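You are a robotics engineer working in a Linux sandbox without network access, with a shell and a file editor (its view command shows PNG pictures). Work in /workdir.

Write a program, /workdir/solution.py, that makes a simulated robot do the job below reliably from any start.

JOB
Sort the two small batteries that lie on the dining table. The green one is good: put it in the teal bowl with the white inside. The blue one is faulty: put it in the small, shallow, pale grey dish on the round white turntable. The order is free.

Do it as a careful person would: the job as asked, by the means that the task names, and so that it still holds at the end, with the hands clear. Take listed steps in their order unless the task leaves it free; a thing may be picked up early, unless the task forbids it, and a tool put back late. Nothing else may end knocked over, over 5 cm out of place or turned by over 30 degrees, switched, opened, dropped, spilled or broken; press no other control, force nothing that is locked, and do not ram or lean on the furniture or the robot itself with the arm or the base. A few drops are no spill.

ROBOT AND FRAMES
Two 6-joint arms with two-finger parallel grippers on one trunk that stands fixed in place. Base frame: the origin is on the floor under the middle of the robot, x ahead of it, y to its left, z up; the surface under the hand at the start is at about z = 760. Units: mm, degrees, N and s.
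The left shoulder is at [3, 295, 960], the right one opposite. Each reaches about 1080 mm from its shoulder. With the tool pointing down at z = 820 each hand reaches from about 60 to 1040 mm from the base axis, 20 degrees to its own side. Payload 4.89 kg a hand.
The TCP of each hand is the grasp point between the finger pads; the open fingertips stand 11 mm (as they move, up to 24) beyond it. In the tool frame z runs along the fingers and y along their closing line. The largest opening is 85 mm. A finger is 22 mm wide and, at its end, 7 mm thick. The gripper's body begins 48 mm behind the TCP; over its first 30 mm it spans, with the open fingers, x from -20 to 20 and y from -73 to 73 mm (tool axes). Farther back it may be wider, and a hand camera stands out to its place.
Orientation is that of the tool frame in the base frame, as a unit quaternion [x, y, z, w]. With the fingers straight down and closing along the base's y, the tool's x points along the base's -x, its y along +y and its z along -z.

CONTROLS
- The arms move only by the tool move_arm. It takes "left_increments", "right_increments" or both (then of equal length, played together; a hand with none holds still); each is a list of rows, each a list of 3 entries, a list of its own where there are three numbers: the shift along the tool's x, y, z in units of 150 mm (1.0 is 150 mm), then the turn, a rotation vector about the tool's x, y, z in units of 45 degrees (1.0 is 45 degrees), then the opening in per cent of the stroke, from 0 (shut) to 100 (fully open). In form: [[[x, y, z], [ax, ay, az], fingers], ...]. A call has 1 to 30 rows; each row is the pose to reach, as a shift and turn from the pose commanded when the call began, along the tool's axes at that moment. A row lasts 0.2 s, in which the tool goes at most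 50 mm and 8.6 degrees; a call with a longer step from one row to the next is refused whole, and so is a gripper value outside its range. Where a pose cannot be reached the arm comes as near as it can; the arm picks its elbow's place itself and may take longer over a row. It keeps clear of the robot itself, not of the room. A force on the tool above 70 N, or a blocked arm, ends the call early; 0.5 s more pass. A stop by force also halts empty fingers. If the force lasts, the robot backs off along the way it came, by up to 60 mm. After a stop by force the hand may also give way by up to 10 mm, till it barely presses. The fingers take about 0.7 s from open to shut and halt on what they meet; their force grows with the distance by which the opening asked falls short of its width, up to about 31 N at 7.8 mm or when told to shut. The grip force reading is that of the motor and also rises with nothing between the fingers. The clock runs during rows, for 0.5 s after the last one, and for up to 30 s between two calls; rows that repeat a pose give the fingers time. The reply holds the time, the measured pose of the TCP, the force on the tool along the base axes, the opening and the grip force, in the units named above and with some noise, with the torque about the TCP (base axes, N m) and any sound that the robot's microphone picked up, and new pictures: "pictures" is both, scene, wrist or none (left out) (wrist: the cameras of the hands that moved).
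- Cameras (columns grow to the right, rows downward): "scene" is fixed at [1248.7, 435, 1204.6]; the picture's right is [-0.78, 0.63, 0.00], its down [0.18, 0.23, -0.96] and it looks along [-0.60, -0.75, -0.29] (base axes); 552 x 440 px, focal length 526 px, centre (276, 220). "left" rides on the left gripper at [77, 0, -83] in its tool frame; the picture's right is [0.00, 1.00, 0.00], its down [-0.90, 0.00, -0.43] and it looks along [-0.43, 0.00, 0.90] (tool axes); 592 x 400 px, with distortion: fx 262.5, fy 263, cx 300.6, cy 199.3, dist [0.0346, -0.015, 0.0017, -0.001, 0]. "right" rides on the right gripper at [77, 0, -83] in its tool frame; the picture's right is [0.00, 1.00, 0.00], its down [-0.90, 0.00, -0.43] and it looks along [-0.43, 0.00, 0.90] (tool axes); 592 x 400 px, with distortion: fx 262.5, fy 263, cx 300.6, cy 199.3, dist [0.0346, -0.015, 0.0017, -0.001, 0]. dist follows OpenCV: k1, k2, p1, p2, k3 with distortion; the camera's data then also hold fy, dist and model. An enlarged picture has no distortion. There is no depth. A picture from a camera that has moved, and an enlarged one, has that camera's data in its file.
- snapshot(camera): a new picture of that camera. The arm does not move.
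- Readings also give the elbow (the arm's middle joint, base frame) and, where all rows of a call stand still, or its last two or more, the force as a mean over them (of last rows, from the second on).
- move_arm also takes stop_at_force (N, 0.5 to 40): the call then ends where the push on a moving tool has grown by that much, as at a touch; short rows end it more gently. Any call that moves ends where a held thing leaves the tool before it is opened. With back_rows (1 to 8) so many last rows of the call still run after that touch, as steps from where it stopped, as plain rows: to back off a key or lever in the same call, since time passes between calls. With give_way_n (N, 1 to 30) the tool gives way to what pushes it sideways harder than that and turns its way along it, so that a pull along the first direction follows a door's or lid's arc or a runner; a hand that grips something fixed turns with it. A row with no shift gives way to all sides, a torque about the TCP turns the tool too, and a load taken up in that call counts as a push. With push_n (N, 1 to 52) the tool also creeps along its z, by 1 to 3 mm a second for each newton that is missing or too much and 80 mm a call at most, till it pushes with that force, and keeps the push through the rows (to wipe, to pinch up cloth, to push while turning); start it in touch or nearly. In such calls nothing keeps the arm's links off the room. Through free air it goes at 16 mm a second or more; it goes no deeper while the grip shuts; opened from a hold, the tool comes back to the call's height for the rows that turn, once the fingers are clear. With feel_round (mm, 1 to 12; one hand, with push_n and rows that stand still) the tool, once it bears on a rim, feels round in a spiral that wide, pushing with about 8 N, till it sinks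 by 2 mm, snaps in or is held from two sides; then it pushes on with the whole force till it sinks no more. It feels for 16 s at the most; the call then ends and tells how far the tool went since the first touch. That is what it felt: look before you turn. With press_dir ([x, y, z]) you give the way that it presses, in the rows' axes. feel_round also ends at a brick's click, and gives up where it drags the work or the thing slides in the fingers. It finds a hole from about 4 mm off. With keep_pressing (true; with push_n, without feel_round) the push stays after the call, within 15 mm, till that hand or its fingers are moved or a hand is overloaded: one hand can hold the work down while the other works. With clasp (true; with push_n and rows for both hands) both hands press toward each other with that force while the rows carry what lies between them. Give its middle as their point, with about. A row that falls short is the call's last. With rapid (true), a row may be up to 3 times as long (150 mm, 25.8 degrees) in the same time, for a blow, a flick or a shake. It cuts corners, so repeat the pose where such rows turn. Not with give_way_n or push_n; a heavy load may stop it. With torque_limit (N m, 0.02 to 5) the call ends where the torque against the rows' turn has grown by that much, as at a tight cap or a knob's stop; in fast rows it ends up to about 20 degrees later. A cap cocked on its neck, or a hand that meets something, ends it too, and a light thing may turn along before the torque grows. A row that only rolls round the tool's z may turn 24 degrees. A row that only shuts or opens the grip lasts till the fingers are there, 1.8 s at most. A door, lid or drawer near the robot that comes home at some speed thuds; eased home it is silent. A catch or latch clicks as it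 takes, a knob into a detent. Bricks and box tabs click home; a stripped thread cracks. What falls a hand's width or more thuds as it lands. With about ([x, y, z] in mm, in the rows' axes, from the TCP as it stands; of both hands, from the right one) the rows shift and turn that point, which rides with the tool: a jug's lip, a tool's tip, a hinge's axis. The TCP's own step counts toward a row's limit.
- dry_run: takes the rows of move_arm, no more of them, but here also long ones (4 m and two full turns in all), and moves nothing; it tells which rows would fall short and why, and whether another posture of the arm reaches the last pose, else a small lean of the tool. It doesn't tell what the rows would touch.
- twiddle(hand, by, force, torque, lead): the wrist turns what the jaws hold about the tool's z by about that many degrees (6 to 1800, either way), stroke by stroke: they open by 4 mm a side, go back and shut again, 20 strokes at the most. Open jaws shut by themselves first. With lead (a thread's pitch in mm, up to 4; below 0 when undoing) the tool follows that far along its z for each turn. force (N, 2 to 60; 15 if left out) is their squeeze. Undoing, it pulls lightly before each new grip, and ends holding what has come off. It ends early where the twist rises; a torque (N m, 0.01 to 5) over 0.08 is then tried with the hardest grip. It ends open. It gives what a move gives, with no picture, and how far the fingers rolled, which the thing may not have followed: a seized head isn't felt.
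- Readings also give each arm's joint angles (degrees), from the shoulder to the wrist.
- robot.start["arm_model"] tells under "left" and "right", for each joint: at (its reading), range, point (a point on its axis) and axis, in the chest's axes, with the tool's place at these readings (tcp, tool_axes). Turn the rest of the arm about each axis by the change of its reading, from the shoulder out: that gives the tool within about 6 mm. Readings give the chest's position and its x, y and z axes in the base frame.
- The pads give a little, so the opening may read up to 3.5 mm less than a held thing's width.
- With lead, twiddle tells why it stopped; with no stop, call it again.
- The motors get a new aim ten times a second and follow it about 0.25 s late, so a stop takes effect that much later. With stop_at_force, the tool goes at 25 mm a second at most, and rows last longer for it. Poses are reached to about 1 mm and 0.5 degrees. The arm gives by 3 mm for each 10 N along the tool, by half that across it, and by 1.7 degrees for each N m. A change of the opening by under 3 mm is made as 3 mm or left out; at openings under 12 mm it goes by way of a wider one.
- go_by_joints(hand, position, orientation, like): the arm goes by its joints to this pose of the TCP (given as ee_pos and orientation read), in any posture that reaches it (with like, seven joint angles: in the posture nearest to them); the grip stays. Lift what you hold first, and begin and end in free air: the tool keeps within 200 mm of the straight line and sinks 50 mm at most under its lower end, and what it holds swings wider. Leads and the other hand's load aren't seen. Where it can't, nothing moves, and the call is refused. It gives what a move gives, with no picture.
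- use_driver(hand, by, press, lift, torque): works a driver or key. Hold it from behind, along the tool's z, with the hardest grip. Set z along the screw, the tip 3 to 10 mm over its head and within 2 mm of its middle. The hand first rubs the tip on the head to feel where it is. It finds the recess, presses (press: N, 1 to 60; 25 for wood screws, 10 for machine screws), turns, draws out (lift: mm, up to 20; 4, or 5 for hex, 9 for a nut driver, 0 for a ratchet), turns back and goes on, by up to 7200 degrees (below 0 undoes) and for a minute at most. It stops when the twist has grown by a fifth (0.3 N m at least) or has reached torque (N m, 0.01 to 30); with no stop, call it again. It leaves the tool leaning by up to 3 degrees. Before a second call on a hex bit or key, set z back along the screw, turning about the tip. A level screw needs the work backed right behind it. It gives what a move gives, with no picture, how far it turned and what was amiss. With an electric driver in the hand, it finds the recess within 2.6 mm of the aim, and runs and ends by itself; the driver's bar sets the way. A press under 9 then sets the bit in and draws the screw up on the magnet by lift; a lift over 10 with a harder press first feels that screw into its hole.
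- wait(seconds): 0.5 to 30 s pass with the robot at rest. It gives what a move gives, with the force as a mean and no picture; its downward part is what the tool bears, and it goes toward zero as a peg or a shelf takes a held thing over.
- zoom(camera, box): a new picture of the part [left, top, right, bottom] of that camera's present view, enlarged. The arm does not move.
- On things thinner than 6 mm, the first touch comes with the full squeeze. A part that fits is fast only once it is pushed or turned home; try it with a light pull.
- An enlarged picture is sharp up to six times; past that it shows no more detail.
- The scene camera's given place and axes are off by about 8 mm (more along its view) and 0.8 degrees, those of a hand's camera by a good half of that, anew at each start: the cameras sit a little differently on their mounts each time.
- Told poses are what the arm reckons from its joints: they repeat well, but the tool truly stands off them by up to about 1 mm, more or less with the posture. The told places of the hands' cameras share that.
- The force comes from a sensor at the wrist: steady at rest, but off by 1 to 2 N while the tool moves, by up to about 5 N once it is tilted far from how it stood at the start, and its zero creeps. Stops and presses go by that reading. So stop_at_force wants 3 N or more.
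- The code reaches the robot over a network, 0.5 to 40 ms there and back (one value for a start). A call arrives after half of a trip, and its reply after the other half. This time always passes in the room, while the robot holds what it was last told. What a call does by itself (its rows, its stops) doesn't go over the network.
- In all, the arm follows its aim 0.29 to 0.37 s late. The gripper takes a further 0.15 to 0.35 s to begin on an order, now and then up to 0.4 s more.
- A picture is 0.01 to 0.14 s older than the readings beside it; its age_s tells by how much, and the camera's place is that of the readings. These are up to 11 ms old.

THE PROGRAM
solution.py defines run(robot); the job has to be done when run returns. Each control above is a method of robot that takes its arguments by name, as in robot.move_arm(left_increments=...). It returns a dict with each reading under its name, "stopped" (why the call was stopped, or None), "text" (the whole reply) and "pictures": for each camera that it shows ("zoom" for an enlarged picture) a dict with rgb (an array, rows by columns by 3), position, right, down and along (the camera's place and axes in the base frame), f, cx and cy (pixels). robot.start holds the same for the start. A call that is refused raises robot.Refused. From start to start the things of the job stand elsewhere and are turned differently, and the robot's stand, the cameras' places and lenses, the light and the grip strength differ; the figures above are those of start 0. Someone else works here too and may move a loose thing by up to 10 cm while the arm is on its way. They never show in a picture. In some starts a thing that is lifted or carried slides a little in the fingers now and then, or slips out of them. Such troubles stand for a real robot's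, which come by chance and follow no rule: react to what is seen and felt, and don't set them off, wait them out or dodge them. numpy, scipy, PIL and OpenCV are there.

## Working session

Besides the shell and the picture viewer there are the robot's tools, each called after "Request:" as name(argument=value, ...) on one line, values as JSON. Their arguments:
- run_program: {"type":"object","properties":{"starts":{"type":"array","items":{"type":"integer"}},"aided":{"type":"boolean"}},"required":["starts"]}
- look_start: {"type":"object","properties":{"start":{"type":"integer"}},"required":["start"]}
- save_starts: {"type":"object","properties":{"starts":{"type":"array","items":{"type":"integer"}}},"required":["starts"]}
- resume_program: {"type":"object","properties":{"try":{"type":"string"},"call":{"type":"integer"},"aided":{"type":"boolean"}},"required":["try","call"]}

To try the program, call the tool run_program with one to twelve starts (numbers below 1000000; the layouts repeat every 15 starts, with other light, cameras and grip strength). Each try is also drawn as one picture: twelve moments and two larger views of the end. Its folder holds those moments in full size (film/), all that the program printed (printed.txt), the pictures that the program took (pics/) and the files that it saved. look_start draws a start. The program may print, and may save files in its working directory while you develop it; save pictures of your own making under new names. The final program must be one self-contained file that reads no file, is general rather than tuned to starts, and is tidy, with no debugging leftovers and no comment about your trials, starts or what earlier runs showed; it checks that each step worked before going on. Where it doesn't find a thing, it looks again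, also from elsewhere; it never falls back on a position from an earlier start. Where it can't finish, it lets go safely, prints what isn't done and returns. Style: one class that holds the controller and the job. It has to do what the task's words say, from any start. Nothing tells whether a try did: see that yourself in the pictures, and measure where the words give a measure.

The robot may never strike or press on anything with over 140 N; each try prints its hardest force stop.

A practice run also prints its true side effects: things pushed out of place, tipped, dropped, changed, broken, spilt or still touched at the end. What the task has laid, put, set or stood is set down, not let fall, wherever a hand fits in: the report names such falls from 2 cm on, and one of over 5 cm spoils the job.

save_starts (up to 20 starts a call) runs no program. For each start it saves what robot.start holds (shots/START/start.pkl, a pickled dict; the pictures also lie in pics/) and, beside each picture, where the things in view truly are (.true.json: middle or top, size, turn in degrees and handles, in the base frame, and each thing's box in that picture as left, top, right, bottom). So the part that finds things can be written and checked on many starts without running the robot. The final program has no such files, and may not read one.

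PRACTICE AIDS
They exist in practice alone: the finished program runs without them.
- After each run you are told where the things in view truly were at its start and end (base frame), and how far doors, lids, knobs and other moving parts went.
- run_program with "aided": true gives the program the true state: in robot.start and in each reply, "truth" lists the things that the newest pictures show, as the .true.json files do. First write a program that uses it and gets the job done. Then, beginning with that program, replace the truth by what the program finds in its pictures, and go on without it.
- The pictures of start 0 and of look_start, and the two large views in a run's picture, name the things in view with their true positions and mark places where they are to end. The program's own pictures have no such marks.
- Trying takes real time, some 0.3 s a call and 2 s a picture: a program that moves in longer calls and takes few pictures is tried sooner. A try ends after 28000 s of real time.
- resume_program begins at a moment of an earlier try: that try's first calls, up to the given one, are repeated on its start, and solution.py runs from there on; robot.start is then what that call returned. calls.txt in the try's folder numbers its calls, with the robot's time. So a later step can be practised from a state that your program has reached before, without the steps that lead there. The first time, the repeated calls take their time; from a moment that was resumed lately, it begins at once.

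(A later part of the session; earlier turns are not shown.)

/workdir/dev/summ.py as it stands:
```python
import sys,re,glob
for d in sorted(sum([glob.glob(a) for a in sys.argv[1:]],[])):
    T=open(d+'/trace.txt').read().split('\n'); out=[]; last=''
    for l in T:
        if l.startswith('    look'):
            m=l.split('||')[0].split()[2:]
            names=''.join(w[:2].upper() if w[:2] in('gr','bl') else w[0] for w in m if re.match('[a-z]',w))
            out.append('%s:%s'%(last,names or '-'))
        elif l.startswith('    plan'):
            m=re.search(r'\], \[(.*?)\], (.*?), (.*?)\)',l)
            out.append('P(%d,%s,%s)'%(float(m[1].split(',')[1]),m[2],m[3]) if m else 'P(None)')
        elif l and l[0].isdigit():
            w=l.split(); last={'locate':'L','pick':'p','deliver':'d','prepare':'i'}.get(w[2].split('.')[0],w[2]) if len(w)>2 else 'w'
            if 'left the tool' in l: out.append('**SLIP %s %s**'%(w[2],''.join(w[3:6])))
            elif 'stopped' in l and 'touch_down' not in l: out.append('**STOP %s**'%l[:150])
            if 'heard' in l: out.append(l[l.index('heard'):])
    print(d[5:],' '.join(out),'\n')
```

Request:
run_program(starts=[210,211,212,213,214,215,216,217,218,219,220,221], aided=true)

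```text
start 210: the program ran to its end; ended at 146 s after 112 calls; force stops 0; side effects: none; picture: runs/012_start210/film.png
truly, at the start (base frame, mm): rechargeable battery middle [742.0, -105.0, 767.0], turned -45.0 degrees; bowl middle [601.0, -318.0, 791.0], turned -45.0 degrees; rechargeable battery middle [471.0, -180.0, 767.0], turned -160.0 degrees; trinket dish middle [998.0, -256.0, 810.0], turned -115.0 degrees; glass teapot lid middle [976.0, -480.0, 862.0], turned -45.0 degrees
truly, at the end (base frame, mm): rechargeable battery middle [600.0, -316.0, 771.0], turned 12.0 degrees; bowl middle [601.0, -318.0, 791.0], turned -45.0 degrees; rechargeable battery middle [996.0, -255.0, 805.0], turned -170.0 degrees; trinket dish middle [997.0, -256.0, 810.0], turned -115.0 degrees; glass teapot lid middle [976.0, -480.0, 862.0], turned -45.0 degrees; pepper shaker middle [969.0, -145.0, 821.0], turned 45.0 degrees; glass teapot middle [975.0, -493.0, 807.0], turned 85.0 degrees
truly, parts that move: lazy susan turntable turns from 0 (shut) to 360 (open) degrees: -70 at the start, -70.1 to -70 on the way, -70.1 at the end
Done: the blue battery is in the dish.
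Done: the green battery is in the bowl.

start 211: the program ran to its end; ended at 112 s after 79 calls; force stops 0; side effects: none; picture: runs/012_start211/film.png
truly, at the start (base frame, mm): rechargeable battery middle [742.0, -176.0, 767.0], turned -45.0 degrees; bowl middle [601.0, -389.0, 791.0], turned -45.0 degrees; rechargeable battery middle [531.0, -267.0, 767.0], turned 136.0 degrees; trinket dish middle [998.0, -327.0, 810.0], turned -115.0 degrees
truly, at the end (base frame, mm): rechargeable battery middle [600.0, -388.0, 771.0], turned 3.0 degrees; bowl middle [601.0, -389.0, 791.0], turned -45.0 degrees; rechargeable battery middle [998.0, -329.0, 805.0], turned -174.0 degrees; trinket dish middle [998.0, -327.0, 810.0], turned -115.0 degrees; glass teapot lid middle [976.0, -551.0, 862.0], turned -45.0 degrees; pepper shaker middle [969.0, -216.0, 821.0], turned 45.0 degrees
truly, parts that move: lazy susan turntable turns from 0 (shut) to 360 (open) degrees: -70 at the start, -70 to -70 on the way, -70 at the end
Done: the blue battery is in the dish.
Done: the green battery is in the bowl.

start 212: the program ran to its end; ended at 98 s after 68 calls; force stops 0; side effects: none; picture: runs/012_start212/film.png
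truly, at the start (base frame, mm): rechargeable battery middle [742.0, -105.0, 767.0], turned -45.0 degrees; bowl middle [601.0, -318.0, 791.0], turned -45.0 degrees; rechargeable battery middle [628.0, -194.0, 767.0], turned 154.0 degrees; trinket dish middle [998.0, -256.0, 810.0], turned -115.0 degrees
truly, at the end (base frame, mm): rechargeable battery middle [599.0, -318.0, 771.0], turned 11.0 degrees; bowl middle [601.0, -318.0, 791.0], turned -45.0 degrees; rechargeable battery middle [997.0, -261.0, 805.0], turned -170.0 degrees; trinket dish middle [997.0, -256.0, 810.0], turned -115.0 degrees; glass teapot lid middle [976.0, -480.0, 862.0], turned -45.0 degrees; pepper shaker middle [969.0, -145.0, 821.0], turned 45.0 degrees
truly, parts that move: lazy susan turntable turns from 0 (shut) to 360 (open) degrees: -70 at the start, -70.1 to -70 on the way, -70.1 at the end
Done: the blue battery is in the dish.
Done: the green battery is in the bowl.

start 213: the program ran to its end; ended at 126 s after 89 calls; force stops 0; side effects: none; picture: runs/012_start213/film.png
truly, at the start (base frame, mm): rechargeable battery middle [742.0, -105.0, 767.0], turned -45.0 degrees; bowl middle [601.0, -318.0, 791.0], turned -45.0 degrees; rechargeable battery middle [575.0, -137.0, 767.0], turned -64.0 degrees; trinket dish middle [998.0, -256.0, 810.0], turned -115.0 degrees
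truly, at the end (base frame, mm): rechargeable battery middle [602.0, -319.0, 771.0], turned 10.0 degrees; bowl middle [601.0, -318.0, 791.0], turned -45.0 degrees; rechargeable battery middle [999.0, -257.0, 805.0], turned -171.0 degrees; trinket dish middle [998.0, -256.0, 810.0], turned -115.0 degrees; glass teapot lid middle [976.0, -480.0, 862.0], turned -45.0 degrees; pepper shaker middle [969.0, -145.0, 821.0], turned 45.0 degrees; glass teapot middle [975.0, -493.0, 807.0], turned 85.0 degrees
truly, parts that move: lazy susan turntable turns from 0 (shut) to 360 (open) degrees: -70 at the start, -70 to -70 on the way, -70 at the end
Done: the blue battery is in the dish.
Done: the green battery is in the bowl.

start 214: the program ran to its end; ended at 101 s after 79 calls; force stops 0; side effects: none; picture: runs/012_start214/film.png
truly, at the start (base frame, mm): rechargeable battery middle [777.0, -70.0, 767.0], turned -45.0 degrees; bowl middle [637.0, -283.0, 791.0], turned -45.0 degrees; rechargeable battery middle [662.0, -116.0, 767.0], turned -140.0 degrees; trinket dish middle [1033.0, -221.0, 810.0], turned -115.0 degrees; glass teapot lid middle [1011.0, -445.0, 862.0], turned -45.0 degrees; glass teapot middle [1010.0, -457.0, 807.0], turned 85.0 degrees
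truly, at the end (base frame, mm): rechargeable battery middle [637.0, -283.0, 771.0], turned 14.0 degrees; bowl middle [637.0, -283.0, 791.0], turned -45.0 degrees; rechargeable battery middle [1034.0, -223.0, 805.0], turned -169.0 degrees; trinket dish middle [1033.0, -221.0, 810.0], turned -115.0 degrees; glass teapot lid middle [1011.0, -445.0, 862.0], turned -45.0 degrees; pepper shaker middle [1004.0, -110.0, 821.0], turned 45.0 degrees; glass teapot middle [1010.0, -457.0, 807.0], turned 85.0 degrees
truly, parts that move: lazy susan turntable turns from 0 (shut) to 360 (open) degrees: -70 at the start, -70 to -69.9 on the way, -69.9 at the end
Done: the blue battery is in the dish.
Done: the green battery is in the bowl.

start 215: the program ran to its end; ended at 129 s after 88 calls; force stops 0; side effects: none; picture: runs/012_start215/film.png
truly, at the start (base frame, mm): rechargeable battery middle [742.0, -105.0, 767.0], turned -45.0 degrees; bowl middle [601.0, -318.0, 791.0], turned -45.0 degrees; rechargeable battery middle [475.0, -197.0, 767.0], turned -17.0 degrees; trinket dish middle [998.0, -256.0, 810.0], turned -115.0 degrees
truly, at the end (base frame, mm): rechargeable battery middle [601.0, -318.0, 771.0], turned 11.0 degrees; bowl middle [601.0, -318.0, 791.0], turned -45.0 degrees; rechargeable battery middle [998.0, -257.0, 805.0], turned 10.0 degrees; trinket dish middle [998.0, -256.0, 810.0], turned -115.0 degrees; pepper shaker middle [969.0, -146.0, 821.0], turned 45.0 degrees; glass teapot middle [975.0, -493.0, 807.0], turned 85.0 degrees
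truly, parts that move: lazy susan turntable turns from 0 (shut) to 360 (open) degrees: -70 at the start, -70 to -70 on the way, -70 at the end
Done: the blue battery is in the dish.
Done: the green battery is in the bowl.

start 216: the program ran to its end; ended at 182 s after 137 calls; force stops 0; side effects: none; picture: runs/012_start216/film.png
truly, at the start (base frame, mm): rechargeable battery middle [777.0, -70.0, 767.0], turned -45.0 degrees; bowl middle [637.0, -283.0, 791.0], turned -45.0 degrees; rechargeable battery middle [521.0, -62.0, 767.0], turned 117.0 degrees; trinket dish middle [1033.0, -221.0, 810.0], turned -115.0 degrees
truly, at the end (base frame, mm): rechargeable battery middle [635.0, -284.0, 771.0], turned 14.0 degrees; bowl middle [637.0, -283.0, 791.0], turned -45.0 degrees; rechargeable battery middle [1033.0, -223.0, 805.0], turned -168.0 degrees; trinket dish middle [1033.0, -221.0, 810.0], turned -115.0 degrees; glass teapot lid middle [1011.0, -445.0, 862.0], turned -45.0 degrees; pepper shaker middle [1005.0, -110.0, 821.0], turned 45.0 degrees
truly, parts that move: lazy susan turntable turns from 0 (shut) to 360 (open) degrees: -70 at the start, -70.1 to -70 on the way, -70.1 at the end
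Done: the blue battery is in the dish.
Done: the green battery is in the bowl.

start 217: the program ran to its end; ended at 100 s after 68 calls; force stops 0; side effects: none; picture: runs/012_start217/film.png
truly, at the start (base frame, mm): rechargeable battery middle [742.0, -106.0, 767.0], turned -45.0 degrees; bowl middle [601.0, -318.0, 791.0], turned -45.0 degrees; rechargeable battery middle [575.0, -173.0, 767.0], turned 148.0 degrees; trinket dish middle [998.0, -256.0, 810.0], turned -115.0 degrees
truly, at the end (base frame, mm): rechargeable battery middle [600.0, -319.0, 771.0], turned 11.0 degrees; bowl middle [601.0, -318.0, 791.0], turned -45.0 degrees; rechargeable battery middle [997.0, -260.0, 805.0], turned -169.0 degrees; trinket dish middle [998.0, -256.0, 810.0], turned -115.0 degrees; glass teapot lid middle [976.0, -481.0, 862.0], turned -45.0 degrees; pepper shaker middle [969.0, -146.0, 821.0], turned 45.0 degrees; glass teapot middle [975.0, -493.0, 807.0], turned 85.0 degrees
truly, parts that move: lazy susan turntable turns from 0 (shut) to 360 (open) degrees: -70 at the start, -70.1 to -70 on the way, -70.1 at the end
Done: the blue battery is in the dish.
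Done: the green battery is in the bowl.

start 218: the program ran to its end; ended at 144 s after 109 calls; force stops 0; side effects: none; picture: runs/012_start218/film.png
truly, at the start (base frame, mm): rechargeable battery middle [742.0, -105.0, 767.0], turned -45.0 degrees; bowl middle [601.0, -318.0, 791.0], turned -45.0 degrees; rechargeable battery middle [532.0, -175.0, 767.0], turned 31.0 degrees; trinket dish middle [998.0, -256.0, 810.0], turned -115.0 degrees
truly, at the end (base frame, mm): rechargeable battery middle [600.0, -319.0, 771.0], turned 11.0 degrees; bowl middle [601.0, -318.0, 791.0], turned -45.0 degrees; rechargeable battery middle [998.0, -253.0, 805.0], turned 10.0 degrees; trinket dish middle [998.0, -256.0, 810.0], turned -114.0 degrees; glass teapot lid middle [976.0, -480.0, 862.0], turned -45.0 degrees; pepper shaker middle [969.0, -146.0, 821.0], turned 45.0 degrees
truly, parts that move: lazy susan turntable turns from 0 (shut) to 360 (open) degrees: -70 at the start, -70 to -69.8 on the way, -69.8 at the end
Done: the blue battery is in the dish.
Done: the green battery is in the bowl.

start 219: the program ran to its end; ended at 116 s after 85 calls; force stops 0; side effects: none; picture: runs/012_start219/film.png
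truly, at the start (base frame, mm): rechargeable battery middle [742.0, -106.0, 767.0], turned -45.0 degrees; bowl middle [601.0, -318.0, 791.0], turned -45.0 degrees; rechargeable battery middle [524.0, -211.0, 767.0], turned -173.0 degrees; trinket dish middle [998.0, -256.0, 810.0], turned -115.0 degrees
truly, at the end (base frame, mm): rechargeable battery middle [601.0, -317.0, 771.0], turned 11.0 degrees; bowl middle [601.0, -318.0, 791.0], turned -45.0 degrees; rechargeable battery middle [997.0, -254.0, 805.0], turned -171.0 degrees; trinket dish middle [998.0, -256.0, 810.0], turned -115.0 degrees; glass teapot lid middle [976.0, -481.0, 862.0], turned -45.0 degrees; pepper shaker middle [969.0, -146.0, 821.0], turned 45.0 degrees
truly, parts that move: lazy susan turntable turns from 0 (shut) to 360 (open) degrees: -70 at the start, -70 to -70 on the way, -70 at the end
Done: the blue battery is in the dish.
Done: the green battery is in the bowl.

start 220: the program ran to its end; ended at 160 s after 121 calls; force stops 0; side effects: none; picture: runs/012_start220/film.png
truly, at the start (base frame, mm): rechargeable battery middle [777.0, -70.0, 767.0], turned -45.0 degrees; bowl middle [636.0, -283.0, 791.0], turned -45.0 degrees; rechargeable battery middle [572.0, -170.0, 767.0], turned -19.0 degrees; trinket dish middle [1033.0, -221.0, 810.0], turned -115.0 degrees
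truly, at the end (base frame, mm): rechargeable battery middle [636.0, -283.0, 771.0], turned 14.0 degrees; bowl middle [636.0, -283.0, 791.0], turned -45.0 degrees; rechargeable battery middle [1034.0, -222.0, 805.0], turned 12.0 degrees; trinket dish middle [1033.0, -221.0, 810.0], turned -115.0 degrees; pepper shaker middle [1004.0, -111.0, 821.0], turned 45.0 degrees
truly, parts that move: lazy susan turntable turns from 0 (shut) to 360 (open) degrees: -70 at the start, -70 to -69.8 on the way, -69.8 at the end
Done: the blue battery is in the dish.
Done: the green battery is in the bowl.

start 221: the program ran to its end; ended at 97 s after 68 calls; force stops 0; side effects: none; picture: runs/012_start221/film.png
truly, at the start (base frame, mm): rechargeable battery middle [742.0, -106.0, 767.0], turned -45.0 degrees; bowl middle [601.0, -318.0, 791.0], turned -45.0 degrees; rechargeable battery middle [515.0, -92.0, 767.0], turned 85.0 degrees; trinket dish middle [998.0, -256.0, 810.0], turned -115.0 degrees
truly, at the end (base frame, mm): rechargeable battery middle [599.0, -319.0, 771.0], turned 11.0 degrees; bowl middle [601.0, -318.0, 791.0], turned -45.0 degrees; rechargeable battery middle [999.0, -258.0, 805.0], turned 10.0 degrees; trinket dish middle [998.0, -257.0, 810.0], turned -115.0 degrees; glass teapot lid middle [976.0, -481.0, 862.0], turned -45.0 degrees; pepper shaker middle [969.0, -146.0, 821.0], turned 45.0 degrees
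truly, parts that move: lazy susan turntable turns from 0 (shut) to 360 (open) degrees: -70 at the start, -70 to -70 on the way, -70 at the end
Done: the blue battery is in the dish.
Done: the green battery is in the bowl.
```

```bash
cd /workdir && python dev/summ.py 'runs/012*'
```

```text
012_start210 i:BLbGRt L:BLbdGR L:BLbGR P(16,38,70.3) p:BLGR p:BL **SLIP pick [457.9,-185.2,839.2]** L:BLb P(16,38,75.1) p:BL p:BL P(16,25.6,8.6) d:d P(16,25.6,8.6) d:d d:d L:BLd L:BLdGR P(0,38,100.0) p:GR p:GR P(0,25.6,4.8) **SLIP deliver.close_in.travel [639.4,-265.8,899.8]** heard: thud L:bGR P(-36,38,9.5) p:bGR p:bGR P(-8,25.6,6.6) d:b d:b L:bGR L:BLd L:bGR 

012_start211 i:BLbGRt L:BLbGR L:bGR L:d L:BLbGR P(12,38,62.1) p:BLbGR p:BL P(12,25.6,8.3) d:d d:d L:BLd L:dGR P(0,38,100.0) p:GR p:GR P(0,25.6,4.8) d:b P(0,25.6,4.8) d:b d:b L:bGR L:BLd L:bGR 

012_start212 i:BLbdGRt L:BLbGR P(12,38,6.7) p:BLbGR p:BLGR P(12,25.6,8.2) d:d d:d L:BLd L:BLdGR P(0,38,100.0) p:GR p:GR P(0,25.6,4.8) d:b d:b L:bGR L:BLd L:bGR 

012_start213 i:BLbGRt L:BLbGR L:bdGR L:BLbGR P(12,38,19.9) p:BL p:BL L:BLbGR P(12,38,19.8) p:BLb p:BL P(12,25.6,8.2) d:d d:d L:BLd L:BLdGR P(0,38,100.0) p:GR p:GR P(0,25.6,4.8) d:b d:b L:bGR L:BLd L:bGR 

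012_start214 i:BLbdGRt L:BLbGR P(20,38,12.7) p:BL p:BL P(20,25.6,7.4) d:d P(24,25.6,7.4) d:d d:d L:BLd L:BLdGR P(0,38,100.0) p:GR p:GR P(0,25.6,4.7) d:b d:b L:bGR L:BLd L:bGR 

012_start215 i:BLbGRt L:BLbGR L:bGR L:d L:BLbGR P(12,38,82.3) p:BL p:BL P(12,25.6,8.2) d:d d:d L:BLd L:dGR P(0,38,100.0) p:GR p:GR L:bGR P(0,38,51.0) p:GR p:GR P(0,25.6,4.8) d:b d:b L:bGR L:BLd L:bGR 

012_start216 i:BLbGRt L:BLbGR L:bdGR L:BLb P(24,38,100.0) p:BL p:BL P(24,25.6,6.2) **SLIP deliver.close_in.travel.rise [534.4,-91.8,899.6]** L:BLbGR P(24,38,28.5) p:BL p:BL P(24,25.6,6.2) **SLIP deliver.close_in.travel [644.6,-141.8,899.6]** heard: thud L:BLb P(24,38,97.3) p:BLb p:BL P(24,25.6,6.2) d:d d:d L:BLd L:BLdGR P(0,38,100.0) p:GR p:GR **SLIP pick [777.0,-69.6,837.8]** L:BLdGR P(0,38,100.0) p:GR p:GR P(0,25.6,4.7) d:b P(0,25.6,4.8) d:b d:b L:bGR L:BLd L:bGR 

012_start217 i:BLbdGRt L:BLbGR P(12,38,39.3) p:BLb p:BLGR P(12,25.6,8.2) d:d d:d L:BLd L:BLdGR P(0,38,100.0) p:GR p:GR P(0,25.6,4.8) d:b d:b L:bGR L:BLd L:bGR 

012_start218 i:BLbGRt L:BLbGR L:bdGR L:BLbGR P(12,38,32.1) p:BLb p:BL P(12,25.6,8.2) **SLIP deliver.close_in.travel.rise [516.9,-183.1,900.4]** heard: thud L:BLb P(12,38,29.0) p:BLb p:BL **SLIP pick [507.2,-194.4,848.7]** L:BLb P(12,38,69.7) p:BLb p:BL P(12,25.6,8.2) d:d d:d L:BLd L:dGR P(0,38,100.0) p:GR p:GR P(0,25.6,4.8) d:b d:b L:bGR L:BLd L:bGR 

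012_start219 i:BLbdGRt L:BLbGR P(12,38,16.5) p:BLb p:BL L:BLb P(12,38,78.3) p:BLb p:BL P(12,25.6,8.2) d:d d:d L:BLd L:BLdGR P(0,38,100.0) p:GR p:GR P(0,25.6,4.7) d:b d:b L:bGR L:BLd L:bGR 

012_start220 i:BLbt L:BLb L:bdGR L:BLbGR P(20,38,33.5) p:BL p:BL L:BLb P(0,68,21.3) p:BLb p:BL P(24,61.0,6.0) L:BLbGR P(20,38,64.4) p:BLb p:BL P(20,25.6,7.4) d:d d:d L:BLd L:dGR P(0,38,100.0) p:GR p:GR P(0,25.6,4.8) d:b d:b L:bGR L:BLd L:bGR 

012_start221 i:BLbdGRt L:BLb P(12,38,100.0) p:BL p:BL P(12,25.6,8.2) d:d d:d L:BLd L:BLdGR P(0,38,100.0) p:GR p:GR P(0,25.6,4.8) d:b d:b L:bGR L:BLd L:bGR 
```

View /workdir/runs/012_start216/film.png

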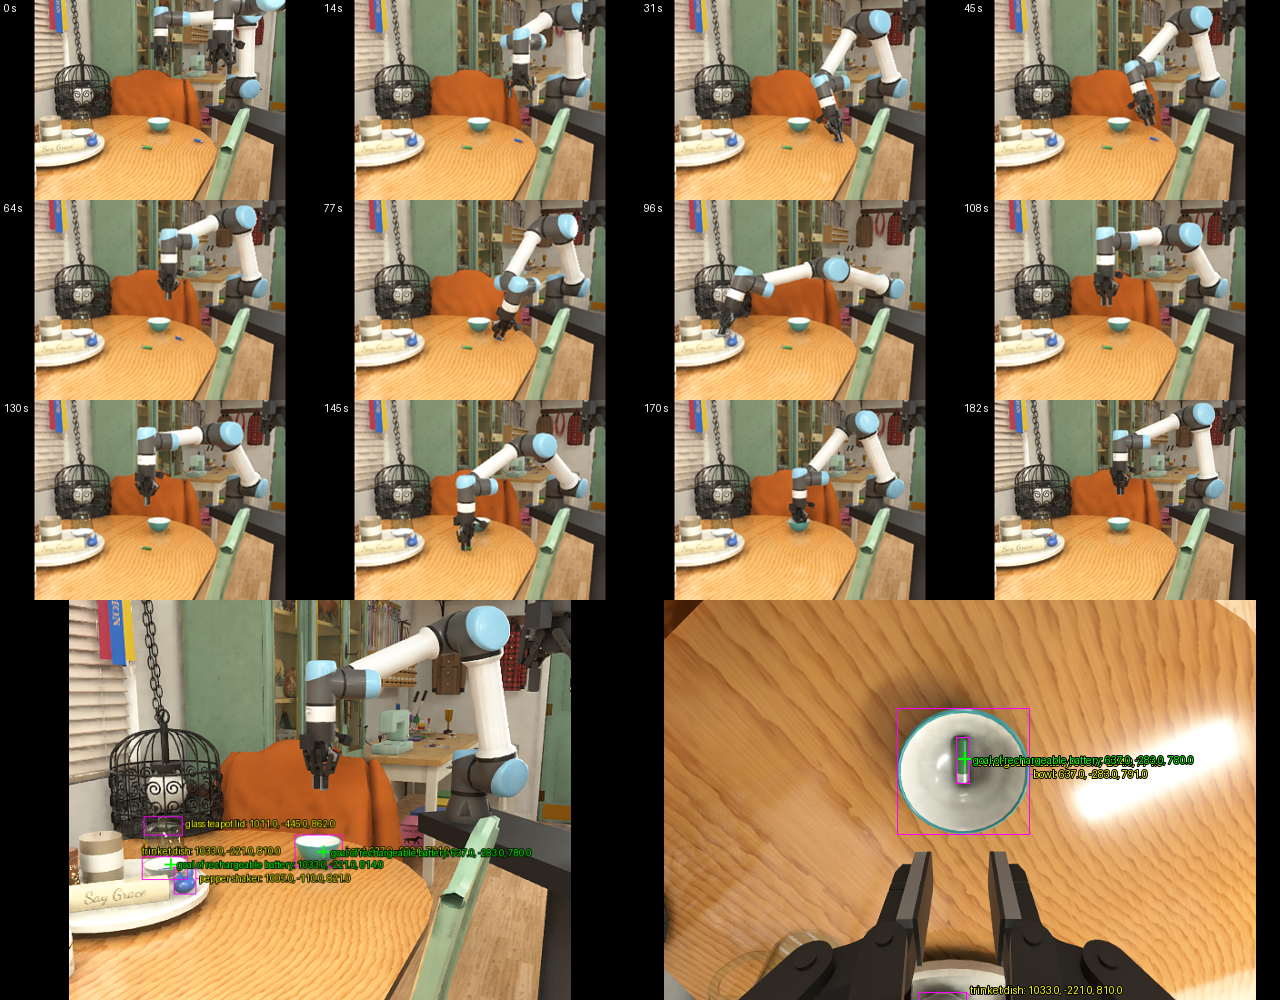

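```bash
cd /workdir && sed -n 1,200p runs/012_start220/trace.txt | cut -c1-260 | sed -n 1,75p
```

```text
1 1.9 prepare.park_left_arm [598.7, -379.2, 1121.3] gap 85.1 F [0.0, 0.1, 0.0]   
2 4.7 prepare.park_left_arm [598.8, -379.0, 1121.3] gap 85.1 F [0.0, -0.2, 0.1]   
3 6.8 prepare.travel [560.2, -220.1, 1090.4] gap 85.1 F [0.1, 0.0, -0.1]   
    look 1 blue[571, -166, 767]/-18/table bowl[635, -282, 771] turntable[1134, -180, 801] || TRUE re[777, -70, 767]/-45/0 bo[636, -283, 791]/-45/0 re[572, -170, 767]/-19/0 tr[1033, -221, 810]/-115/0
6 8.5 locate.travel [560.2, -220.5, 1089.2] gap 85.1 F [0.0, 0.1, 0.0]   
    look 2 blue[571, -166, 767]/-18/table bowl[635, -280, 771] || TRUE re[777, -70, 767]/-45/0 bo[636, -283, 791]/-45/0 re[572, -170, 767]/-19/0 tr[1033, -221, 810]/-115/0
8 11.3 locate.travel [719.9, -200.6, 1051.0] gap 85.1 F [-0.2, 0.3, 0.2]   
    look 3 bowl[635, -279, 771] dish[1030, -223, 805] green[778, -67, 767]/-46/table || TRUE re[777, -70, 767]/-45/0 bo[636, -283, 791]/-45/0 re[572, -170, 767]/-19/0 tr[1033, -221, 810]/-115/0
10 13.9 locate.travel [571.2, -165.9, 979.4] gap 85.1 F [0.3, 0.4, 0.0]   
    look 4 blue[570, -167, 767]/-19/table bowl[633, -280, 771] green[777, -69, 767]/-44/table || TRUE re[777, -70, 767]/-45/0 bo[636, -283, 791]/-45/0 re[572, -170, 767]/-19/0 tr[1033, -221, 810]/-115/0
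    plan ([568.0, -166.0, 785.0], [161.0, 20.0, 180.0], 38, 33.5)
19 16.9 pick.close_in.travel [545.4, -158.8, 900.1] gap 37.6 F [-0.4, 0.4, -0.2]   
20 19.8 pick.close_in.travel [545.6, -158.7, 851.4] gap 37.6 F [-0.5, 0.0, 0.2]   
    look 5 blue[570, -168, 767]/-19/table || TRUE re[777, -70, 767]/-45/0 bo[636, -283, 791]/-45/0 re[572, -170, 767]/-19/0 tr[1033, -221, 810]/-115/0
22 21.4 pick.close_in [545.0, -159.3, 850.6] gap 37.6 F [-0.5, 0.3, 0.1]   
23 25.0 pick.touch_down [564.8, -167.3, 793.0] gap 37.6 F [-0.9, 0.2, 0.0]   
24 27.0 pick.touch_down [568.3, -167.5, 785.1] gap 37.6 F [-0.6, 0.3, 0.6] stopped in row 7 (right hand): the force on the tool changed by as much as was asked; the commanded pose now l  
25 28.1 pick [568.1, -167.6, 786.8] gap 37.6 F [-0.4, 0.3, 0.0]   
    look 6 blue[656, -181, 767]/-17/table || TRUE re[777, -70, 767]/-45/0 bo[636, -283, 791]/-45/0 re[659, -182, 767]/-18/0 tr[1033, -221, 810]/-115/0
27 30.6 pick [544.0, -159.5, 851.3] gap 37.6 F [-0.5, 0.3, -0.3]   
28 32.1 locate.travel.rise [544.0, -159.5, 899.6] gap 37.6 F [-0.5, 0.2, -0.6]   
29 34.3 locate.travel [655.7, -181.7, 980.4] gap 37.6 F [-0.5, 0.3, 0.1]   
    look 7 blue[657, -179, 767]/-18/table bowl[635, -280, 771] || TRUE re[777, -70, 767]/-45/0 bo[636, -283, 791]/-45/0 re[659, -182, 767]/-18/0 tr[1033, -221, 810]/-115/0
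    plan ([657.0, -179.0, 777.0], [-108.0, 0.0, -180.0], 68, 21.3)
38 37.4 pick.close_in.travel [657.2, -178.9, 899.7] gap 68.9 F [0.1, 0.0, 0.4]   
39 40.9 pick.close_in.travel [657.3, -179.1, 837.5] gap 68.9 F [-0.2, 0.2, 0.4]   
    look 8 blue[658, -179, 767]/-18/table bowl[636, -279, 771] || TRUE re[777, -70, 767]/-45/0 bo[636, -283, 791]/-45/0 re[659, -182, 767]/-18/0 tr[1033, -221, 810]/-115/0
41 42.4 pick.close_in [658.2, -179.8, 837.7] gap 68.9 F [-0.2, 0.1, 0.3]   
42 45.7 pick.touch_down [657.9, -178.8, 784.5] gap 68.9 F [0.2, 0.0, 0.4]   
43 47.6 pick.touch_down [658.3, -178.8, 776.6] gap 68.9 F [-0.2, 0.0, 0.9] stopped in row 7 (right hand): the force on the tool changed by as much as was asked; the commanded pose now l  
44 48.6 pick [658.3, -178.9, 781.3] gap 68.9 F [0.1, 0.0, -0.4]   
    look 9 blue[659, -179, 767]/-19/table || TRUE re[777, -70, 767]/-45/0 bo[636, -283, 791]/-45/0 re[659, -182, 767]/-18/0 tr[1033, -221, 810]/-115/0
46 51.2 pick.set_gap [658.4, -178.9, 781.5] gap 48.8 F [-0.2, -0.1, -0.5]   
47 53.1 pick [658.1, -178.9, 836.7] gap 48.8 F [0.1, 0.5, -0.5]   
    plan ([564.0, -169.0, 783.0], [-154.0, 24.0, -180.0], 61.0, 6.0)
49 54.9 deliver.set_aside.travel.rise [657.9, -179.5, 900.4] gap 48.8 F [0.4, 0.1, -0.7]   
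50 57.1 deliver.set_aside.travel [564.2, -169.4, 899.8] gap 48.8 F [-0.4, -0.1, 0.3]   
51 60.8 deliver.set_aside.travel [563.8, -168.7, 833.1] gap 48.8 F [-0.7, 0.3, 0.1]   
52 63.6 deliver.set_aside.set_down.touch_down [564.3, -169.7, 791.3] gap 48.8 F [-0.7, 0.6, 0.1]   
53 65.4 deliver.set_aside.set_down.touch_down [564.5, -169.4, 783.8] gap 48.8 F [-0.4, 0.4, 0.7] stopped in row 7 (right hand): the force on the tool changed by as much as was asked; the commanded pose now l  
54 66.7 deliver.set_aside.set_down.set_gap [564.5, -169.4, 783.8] gap 60.7 F [-0.8, 0.3, 0.4]   
55 68.5 deliver.set_aside.set_down [563.6, -168.8, 833.1] gap 60.7 F [-0.4, 0.6, 0.0]   
56 70.2 locate.travel.rise [563.7, -169.2, 900.2] gap 60.7 F [-0.6, 0.0, 0.1]   
57 71.8 locate.travel [563.1, -168.9, 979.7] gap 60.7 F [0.3, 0.2, -0.4]   
    look 10 blue[565, -166, 767]/-64/table bowl[633, -280, 771] green[776, -69, 767]/-43/table || TRUE re[777, -70, 767]/-45/0 bo[636, -283, 791]/-45/0 re[566, -169, 767]/-64/36 tr[1033, -221, 810]/-115/0
    plan ([564.0, -164.0, 785.0], [116.0, 20.0, 180.0], 38, 64.4)
66 75.9 pick.close_in.travel [554.1, -143.2, 900.2] gap 37.6 F [-0.2, 0.3, -0.2]   
67 78.8 pick.close_in.travel [553.1, -142.6, 851.2] gap 37.6 F [-0.5, 0.4, -0.4]   
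    look 11 blue[565, -167, 767]/-63/table bowl[635, -282, 771] || TRUE re[777, -70, 767]/-45/0 bo[636, -283, 791]/-45/0 re[566, -169, 767]/-64/36 tr[1033, -221, 810]/-115/0
69 80.4 pick.close_in [553.1, -142.6, 851.3] gap 37.6 F [-0.6, 0.3, -0.2]   
70 84.2 pick.touch_down [562.6, -162.9, 791.8] gap 37.6 F [-0.3, 0.1, -0.3]   
71 86.2 pick.touch_down [564.1, -165.1, 784.9] gap 37.6 F [0.1, 0.2, 0.3] stopped in row 7 (right hand): the force on the tool changed by as much as was asked; the commanded pose now l  
72 87.2 pick [563.5, -165.4, 786.7] gap 37.6 F [0.2, 0.5, -0.6]   
    look 12 blue[564, -166, 767]/-63/table || TRUE re[777, -70, 767]/-45/0 bo[636, -283, 791]/-45/0 re[566, -169, 767]/-64/36 tr[1033, -221, 810]/-115/0
74 89.3 pick.set_gap [563.5, -165.4, 786.7] gap 14.1 F [-0.1, 0.5, -0.4]   
75 91.3 pick [553.9, -142.9, 851.1] gap 14.1 F [0.0, 0.4, -1.2]   
    plan ([1028.0, -224.0, 823.0], [-169.0, 20.0, -180.0], 25.6, 7.4)
77 92.9 deliver.close_in.travel.rise [553.7, -142.8, 900.3] gap 14.1 F [0.1, 0.5, -1.0]   
78 97.0 deliver.close_in.travel [1027.6, -225.2, 897.4] gap 14.1 F [-0.4, 0.2, -0.3]   
79 99.2 deliver.close_in.travel [1027.8, -224.6, 864.0] gap 14.1 F [-0.4, 0.4, 0.0]   
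    look 13 dish[1033, -221, 805] || TRUE re[777, -70, 767]/-45/0 bo[636, -283, 791]/-45/0 re[1032, -224, 844]/12/36 tr[1033, -221, 810]/-115/0
81 100.7 deliver.close_in [1030.3, -220.2, 863.1] gap 14.1 F [-0.7, 0.4, -0.3]   
82 103.2 deliver.set_down.touch_down [1030.8, -221.3, 830.9] gap 14.1 F [-0.3, 0.4, -0.4]   
83 104.5 deliver.set_down.touch_down [1030.9, -221.5, 827.0] gap 14.1 F [-1.1, 0.4, 0.3] stopped in row 4 (right hand): the force on the tool changed by as much as was asked; the commanded pose now l  
    look 14 dish[1036, -221, 805] || TRUE re[777, -70, 767]/-45/0 bo[636, -283, 791]/-45/0 re[1035, -221, 807]/12/35 tr[1033, -221, 810]/-115/0
85 106.4 deliver.set_down.set_gap [1031.0, -221.5, 827.1] gap 25.5 F [-0.9, 0.4, 0.0]   
86 107.8 deliver.set_down [1030.2, -220.7, 863.1] gap 25.5 F [-0.5, 0.3, -0.2]   
87 109.3 locate.travel.rise [1030.4, -220.8, 900.0] gap 25.5 F [-0.2, 0.5, -0.2]   
88 111.1 locate.travel [921.7, -242.9, 980.3] gap 25.5 F [-0.6, 0.3, 0.0]   
    look 15 blue[1026, -221, 805]/11/dish dish[1032, -221, 805] || TRUE re[777, -70, 767]/-45/0 bo[636, -283, 791]/-45/0 re[1034, -222, 805]/12/36 tr[1033, -221, 810]/-115/0
90 114.0 locate.travel [776.8, -68.7, 979.4] gap 25.5 F [0.1, 0.0, 0.3]   
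    look 16 dish[1027, -221, 805] green[776, -68, 767]/-46/table || TRUE re[777, -70, 767]/-45/0 bo[636, -283, 791]/-45/0 re[1034, -222, 805]/12/36 tr[1033, -221, 810]/-115/0
    plan ([776.0, -68.0, 783.0], [134.0, 0.0, 180.0], 38, 100.0)
94 117.5 pick.close_in.travel [775.9, -67.8, 900.6] gap 38.5 F [0.1, 0.2, -0.1]   
95 120.7 pick.close_in.travel [776.3, -66.9, 842.6] gap 38.5 F [0.1, 0.3, 0.1]   
```

```bash
cd /workdir && grep -n "" runs/012_start210/trace.txt | cut -c1-260 | sed -n 70,125p
```

```text
70:    look 16 bowl[604, -318, 771] green[668, -223, 767]/-11/table || TRUE re[665, -223, 767]/-12/0 bo[601, -318, 791]/-45/0 re[996, -255, 805]/-170/0 tr[997, -256, 810]/-115/0
71:    plan ([673.0, -224.0, 785.0], [169.0, -36.0, 180.0], 38, 9.5)
72:85 103.8 pick.close_in.travel [718.2, -232.3, 899.1] gap 38.0 F [-1.2, -0.9, -0.2]   
73:86 106.8 pick.close_in.travel [717.7, -232.6, 848.6] gap 38.0 F [-1.9, -0.7, -0.5]   
74:    look 17 bowl[606, -318, 771] green[667, -223, 767]/-11/table || TRUE re[665, -223, 767]/-12/0 bo[601, -318, 791]/-45/0 re[996, -255, 805]/-170/0 tr[997, -256, 810]/-115/0
75:88 108.4 pick.close_in [717.1, -233.4, 847.9] gap 38.0 F [-2.1, -0.5, -0.4]   
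76:89 112.5 pick.touch_down [676.1, -224.9, 791.6] gap 38.0 F [-0.9, -0.8, -0.5]   
77:90 114.4 pick.touch_down [672.0, -223.9, 785.1] gap 38.0 F [-1.4, 0.0, -0.1] stopped in row 7 (right hand): the force on the tool changed by as much as was asked; the commanded pose now l  
78:91 115.5 pick [671.9, -223.6, 787.2] gap 38.0 F [-0.9, -0.7, -0.9]   
79:    look 18 bowl[606, -314, 771] green[666, -222, 767]/-11/table || TRUE re[665, -223, 767]/-12/0 bo[601, -318, 791]/-45/0 re[996, -255, 805]/-170/0 tr[997, -256, 810]/-115/0
80:93 117.4 pick.set_gap [671.9, -223.6, 787.2] gap 14.0 F [-1.3, -0.5, -0.6]   
81:94 119.6 pick [715.9, -233.3, 847.7] gap 14.0 F [-1.9, -0.2, -1.1]   
82:    plan ([611.0, -313.0, 800.0], [-169.0, -8.0, -180.0], 25.6, 6.6)
83:96 121.2 deliver.close_in.travel.rise [716.5, -232.9, 899.8] gap 14.0 F [-1.6, -0.4, -0.6]   
84:97 123.1 deliver.close_in.travel [610.2, -313.4, 900.3] gap 14.0 F [0.5, -0.6, -0.7]   
85:98 125.2 deliver.close_in.travel [610.6, -313.6, 872.1] gap 14.0 F [-0.2, 0.1, -0.5]   
86:    look 19 bowl[602, -318, 771] || TRUE re[615, -313, 848]/11/22 bo[601, -318, 791]/-45/0 re[996, -255, 805]/-170/0 tr[997, -256, 810]/-115/0
87:100 126.8 deliver.close_in [607.6, -317.1, 870.7] gap 14.0 F [0.1, 0.6, -1.2]   
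88:101 130.7 deliver.set_down.touch_down [607.6, -316.2, 807.5] gap 14.0 F [-0.3, -0.3, -0.4]   
89:102 132.1 deliver.set_down.touch_down [607.4, -316.4, 803.2] gap 14.0 F [0.2, 0.0, -0.5] stopped in row 5 (right hand): the force on the tool changed by as much as was asked; the commanded pose now l  
90:    look 20 bowl[601, -318, 771] || TRUE re[612, -315, 779]/11/22 bo[601, -318, 791]/-45/0 re[996, -255, 805]/-170/0 tr[997, -256, 810]/-115/0
91:104 133.9 deliver.set_down.set_gap [607.7, -316.5, 803.3] gap 25.2 F [0.1, -0.4, -0.3]   
92:105 136.0 deliver.set_down [607.4, -316.2, 871.6] gap 25.2 F [0.6, 0.1, -1.2]   
93:106 137.3 locate.travel.rise [607.7, -316.1, 899.8] gap 25.2 F [0.3, 0.0, -1.3]   
94:107 138.8 locate.travel [606.5, -317.0, 980.0] gap 25.2 F [0.4, -0.5, -1.2]   
95:    look 21 bowl[604, -319, 771] green[598, -318, 771]/11/bowl || TRUE re[600, -316, 771]/12/0 bo[601, -318, 791]/-45/0 re[996, -255, 805]/-170/0 tr[997, -256, 810]/-115/0
96:109 142.4 locate.travel [926.7, -268.8, 981.1] gap 25.2 F [1.0, -1.3, -0.2]   
97:    look 22 blue[1006, -254, 805]/9/dish dish[1001, -258, 805] || TRUE re[600, -316, 771]/12/0 bo[601, -318, 791]/-45/0 re[996, -255, 805]/-170/0 tr[997, -256, 810]/-115/0
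98:111 146.1 locate.travel [599.1, -318.0, 979.9] gap 25.2 F [0.8, 0.0, -1.0]   
99:    look 23 bowl[604, -318, 771] green[598, -317, 771]/11/bowl || TRUE re[600, -316, 771]/12/0 bo[601, -318, 791]/-45/0 re[996, -255, 805]/-170/0 tr[997, -256, 810]/-115/0
100:cal [-1. -1.  2.] [1.0086789  1.0022535  0.98900044]
```

```bash
cd /workdir && for f in runs/*/trace.txt; do grep -H -B1 "left the tool" $f | cut -c1-130 | awk '{print}' | tr '\n' '|' | sed 's/|--|/\n/g' | sed 's/runs\///g; s/\/trace.txt//g' ; echo; done | grep -v '^$' | cut -c1-250; ls runs | head -100 | tr '\n' ' '
```

```text
005_start14-    plan ([987.0, -256.0, 827.0], [-170.0, 12.0, -180.0], 25.6, 8.5)|005_start14:53 72.0 deliver.close_in.travel.rise [538.2, -179.0, 899.7] gap 0.0 F [0.6, -0.4, -0.3] stopped in row |
005_start7-17 27.4 pick.set_gap [742.5, -106.5, 784.5] gap 14.1 F [-0.1, 0.5, 0.2]   |005_start7:18 29.5 pick [742.8, -106.3, 842.4] gap 0.0 F [-0.2, -0.1, -0.6] stopped in row 6 (right hand): the held|
005_start9-17 26.6 pick.set_gap [742.2, -106.2, 785.1] gap 14.1 F [0.7, 0.2, -0.7]   |005_start9:18 28.1 pick [740.7, -106.2, 840.3] gap 0.0 F [0.3, 0.2, -0.8] stopped in row 5 (right hand): the held t|
006_start103-    plan ([601.0, -318.0, 789.0], [-169.0, 0.0, 180.0], 25.6, 4.8)|006_start103:20 29.3 deliver.close_in.travel.rise [742.8, -104.6, 899.4] gap 0.0 F [-0.4, -0.2, 0.2] stopped in row|
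006_start110-    plan ([987.0, -256.0, 827.0], [-170.0, 12.0, -180.0], 25.6, 8.5)|006_start110:53 72.6 deliver.close_in.travel.rise [477.2, -197.2, 896.7] gap 0.0 F [-0.6, 0.2, -0.5] stopped in row
006_start110-66 91.8 pick.set_gap [473.3, -203.7, 784.6] gap 14.0 F [-0.1, 0.4, 0.3]   |006_start110:67 94.0 pick [474.7, -204.6, 842.9] gap 0.0 F [-0.4, -0.1, -0.6] stopped in row 6 (right hand): the he|
007_start133-125 204.7 pick.set_gap [740.0, -103.3, 784.0] gap 13.9 F [-0.4, -0.3, -0.3]   |007_start133:126 206.0 pick [739.9, -103.5, 834.8] gap 0.0 F [-0.9, -0.7, -1.0] stopped in row 5 (right hand): the |
010_start166-38 59.1 _scenario._stage.pick.set_gap [483.1, -182.1, 785.1] gap 14.0 F [0.2, 0.1, 0.1]   |010_start166:39 60.7 _scenario._stage.pick [482.8, -182.0, 842.3] gap 0.0 F [-0.7, 0.2, -0.3] stopped in row 6 (rig|
010_start168-30 46.7 _scenario._stage.pick [534.5, -54.5, 843.0] gap 14.0 F [0.3, -0.6, -0.4]   |010_start168:31 48.5 _scenario._stage.travel.rise [534.4, -54.7, 899.5] gap 0.0 F [0.3, -0.1, -0.6] stopped in row 
010_start168-68 105.8 pick.set_gap [506.8, -70.4, 786.5] gap 14.0 F [-0.9, -0.1, -0.4]   |010_start168:69 107.6 pick [513.3, -81.4, 849.3] gap 0.0 F [-0.2, 0.1, -1.2] stopped in row 7 (right hand): the hel
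010_start168-86 129.5 pick.set_gap [494.4, -60.7, 787.5] gap 13.6 F [-0.7, 0.0, 1.0]   |010_start168:87 131.2 pick [501.8, -72.0, 847.9] gap 0.0 F [-0.5, 0.0, -1.1] stopped in row 7 (right hand): the hel
010_start168-104 153.2 pick.set_gap [504.4, -64.4, 786.8] gap 14.0 F [-0.3, 0.0, -0.8]   |010_start168:105 155.0 pick [512.1, -75.2, 846.4] gap 0.0 F [-0.4, 0.1, -0.8] stopped in row 6 (right hand): the he
010_start168-122 176.9 pick.set_gap [498.2, -65.6, 787.9] gap 13.6 F [-1.0, 0.5, 2.2]   |010_start168:123 178.4 pick [504.3, -74.8, 837.9] gap 0.0 F [-0.3, -0.3, -1.6] stopped in row 6 (right hand): the h|
011_start109-61 95.3 pick.set_gap [660.8, -115.6, 787.4] gap 14.1 F [-0.8, -0.1, -0.5]   |011_start109:62 96.7 pick [644.0, -129.2, 832.4] gap 0.0 F [-1.0, -0.5, -0.4] stopped in row 5 (right hand): the he
011_start109-138 217.6 pick.set_gap [653.8, -119.6, 786.7] gap 14.1 F [-1.2, -0.1, -0.6]   |011_start109:139 218.9 pick [645.8, -125.6, 831.0] gap 0.0 F [-0.4, -0.3, -0.1] stopped in row 5 (right hand): the 
011_start109-215 339.6 pick.set_gap [651.4, -117.3, 784.6] gap 14.1 F [-1.1, 0.5, -0.1]   |011_start109:216 341.7 pick [652.2, -116.7, 842.8] gap 0.0 F [-1.6, -0.3, 0.1] stopped in row 6 (right hand): the h|
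011_start110-42 72.5 rise [475.6, -194.1, 899.8] gap 14.0 F [-0.4, 0.3, -0.4]   |011_start110:43 73.8 travel [474.8, -195.2, 899.7] gap 0.0 F [-0.1, 0.1, -0.3] stopped in row 2 (right hand): the h
011_start110-97 166.0 pick.set_gap [469.4, -214.5, 785.2] gap 14.0 F [-0.5, -0.1, 0.1]   |011_start110:98 167.7 pick [469.7, -215.5, 842.7] gap 0.0 F [-0.2, 0.2, -0.8] stopped in row 6 (right hand): the he
011_start110-132 225.3 pick.set_gap [464.6, -222.3, 786.5] gap 14.0 F [0.0, 0.0, -0.7]   |011_start110:133 227.1 pick [450.8, -217.8, 848.2] gap 0.0 F [-0.2, 0.6, -0.9] stopped in row 7 (right hand): the h
011_start110-212 361.3 travel [458.2, -215.2, 899.5] gap 14.0 F [-0.9, 0.5, -0.9]   |011_start110:213 363.6 travel [458.5, -215.2, 856.6] gap 0.0 F [-0.5, 0.0, 0.3] stopped in row 10 (right hand): the
011_start110-226 383.9 pick.set_gap [457.3, -200.8, 787.3] gap 14.0 F [-0.2, 1.0, -1.0]   |011_start110:227 385.4 pick [438.2, -193.0, 832.6] gap 0.0 F [-0.2, 0.9, -1.7] stopped in row 5 (right hand): the h|
011_start168-19 32.2 pick.set_gap [575.9, -136.5, 789.4] gap 14.0 F [-2.1, -0.1, 6.0]   |011_start168:20 33.3 pick [578.3, -143.2, 813.2] gap 0.0 F [-0.8, 0.4, -1.0] stopped in row 3 (right hand): the hel
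011_start168-67 117.3 pick.set_gap [594.6, -199.3, 787.1] gap 13.6 F [0.3, -1.0, 2.4]   |011_start168:68 118.8 pick [590.7, -190.1, 832.9] gap 0.0 F [0.7, -0.2, 0.4] stopped in row 5 (right hand): the hel
011_start168-144 257.1 pick.set_gap [590.1, -198.1, 785.0] gap 14.0 F [0.1, -0.2, -0.5]   |011_start168:145 258.8 pick [589.9, -197.9, 842.5] gap 0.0 F [0.6, -0.1, -0.4] stopped in row 6 (right hand): the h
011_start168-179 320.3 pick.set_gap [584.6, -198.2, 786.5] gap 14.0 F [1.1, -0.5, 0.4]   |011_start168:180 322.6 pick [578.7, -185.0, 849.3] gap 0.0 F [0.5, -1.1, 0.5] stopped in row 7 (right hand): the he
011_start168-214 383.5 pick.set_gap [579.7, -181.0, 787.5] gap 14.0 F [1.1, -1.3, 2.1]   |011_start168:215 385.2 pick [565.8, -155.3, 850.0] gap 0.0 F [0.6, -0.9, 1.1] stopped in row 7 (right hand): the he|
012_start210-24 26.9 pick.set_gap [472.9, -179.0, 788.0] gap 13.7 F [-0.4, -1.2, 3.3]   |012_start210:25 28.5 pick [457.9, -185.2, 839.2] gap 0.0 F [1.3, -1.7, -0.2] stopped in row 6 (right hand): the hel
012_start210-79 97.7 deliver.close_in.travel.rise [743.5, -106.8, 900.0] gap 14.0 F [-0.2, 0.3, -0.9]   |012_start210:80 99.5 deliver.close_in.travel [639.4, -265.8, 899.8] gap 0.0 F [0.3, -0.2, -0.5] stopped in row 7 (r|
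012_start216-    plan ([1034.0, -225.0, 823.0], [-169.0, 24.0, -180.0], 25.6, 6.2)|012_start216:30 34.7 deliver.close_in.travel.rise [534.4, -91.8, 899.6] gap 0.0 F [-0.7, 0.7, 0.3] stopped in row 4
012_start216-51 59.5 deliver.close_in.travel.rise [543.6, -119.9, 899.9] gap 14.1 F [-0.1, 0.7, -0.6]   |012_start216:52 60.7 deliver.close_in.travel [644.6, -141.8, 899.6] gap 0.0 F [-0.2, 1.1, -0.1] stopped in row 4 (r
012_start216-98 124.0 pick.set_gap [777.2, -69.6, 784.6] gap 14.1 F [0.1, -0.2, 0.2]   |012_start216:99 125.4 pick [777.0, -69.6, 837.8] gap 0.0 F [-0.3, -0.4, -0.1] stopped in row 5 (right hand): the he|
012_start218-    plan ([992.0, -257.0, 823.0], [-170.0, 12.0, 180.0], 25.6, 8.2)|012_start218:28 33.8 deliver.close_in.travel.rise [516.9, -183.1, 900.4] gap 0.0 F [0.0, 0.6, -0.4] stopped in row 
012_start218-44 50.9 pick.set_gap [518.5, -186.8, 786.8] gap 14.1 F [0.0, 0.4, 0.7]   |012_start218:45 53.1 pick [507.2, -194.4, 848.7] gap 0.0 F [-0.5, 0.8, -0.1] stopped in row 7 (right hand): the hel|
002_start10 003_start8 004_start0 004_start1 004_start10 004_start13 004_start2 004_start4 004_start5 004_start6 005_start11 005_start12 005_start14 005_start17 005_start3 005_start7 005_start8 005_start9 006_start100 006_start101 006_start102 006_start103 006_start104 006_start105 006_start106 006_start107 006_start108 006_start109 006_start110 006_start111 007_start120 007_start121 007_start122 007_start123 007_start131 007_start133 008_start135 008_start136 008_start137 008_start139 008_start145 008_start147 009_start150 009_start151 009_start152 009_start153 009_start161 009_start163 010_start165 010_start166 010_start167 010_start168 010_start176 010_start178 011_start105 011_start109 011_start110 011_start168 012_start210 012_start211 012_start212 012_start213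 012_start214 012_start215 012_start216 012_start217 012_start218 012_start219 012_start220 012_start221 
```

```bash
cd /workdir && ls runs/012_start216; sed -n 24,34p runs/012_start216/calls.txt | cut -c1-250; grep -c . runs/012_start216/calls.txt; cat runs/012_start216/printed.txt
```

```text
calls.txt
film
film.png
log.pkl
pics
printed.txt
solution.py
trace.txt
24 28.1 s move_arm
25 29.2 s move_arm
26 29.3 s snapshot
27 31.3 s move_arm
28 33.4 s move_arm
29 33.5 s dry_run
30 34.7 s move_arm
31 38.0 s move_arm
32 38.0 s snapshot
33 38.7 s dry_run
34 38.7 s dry_run
137
Done: the blue battery is in the dish.
Done: the green battery is in the bowl.
```

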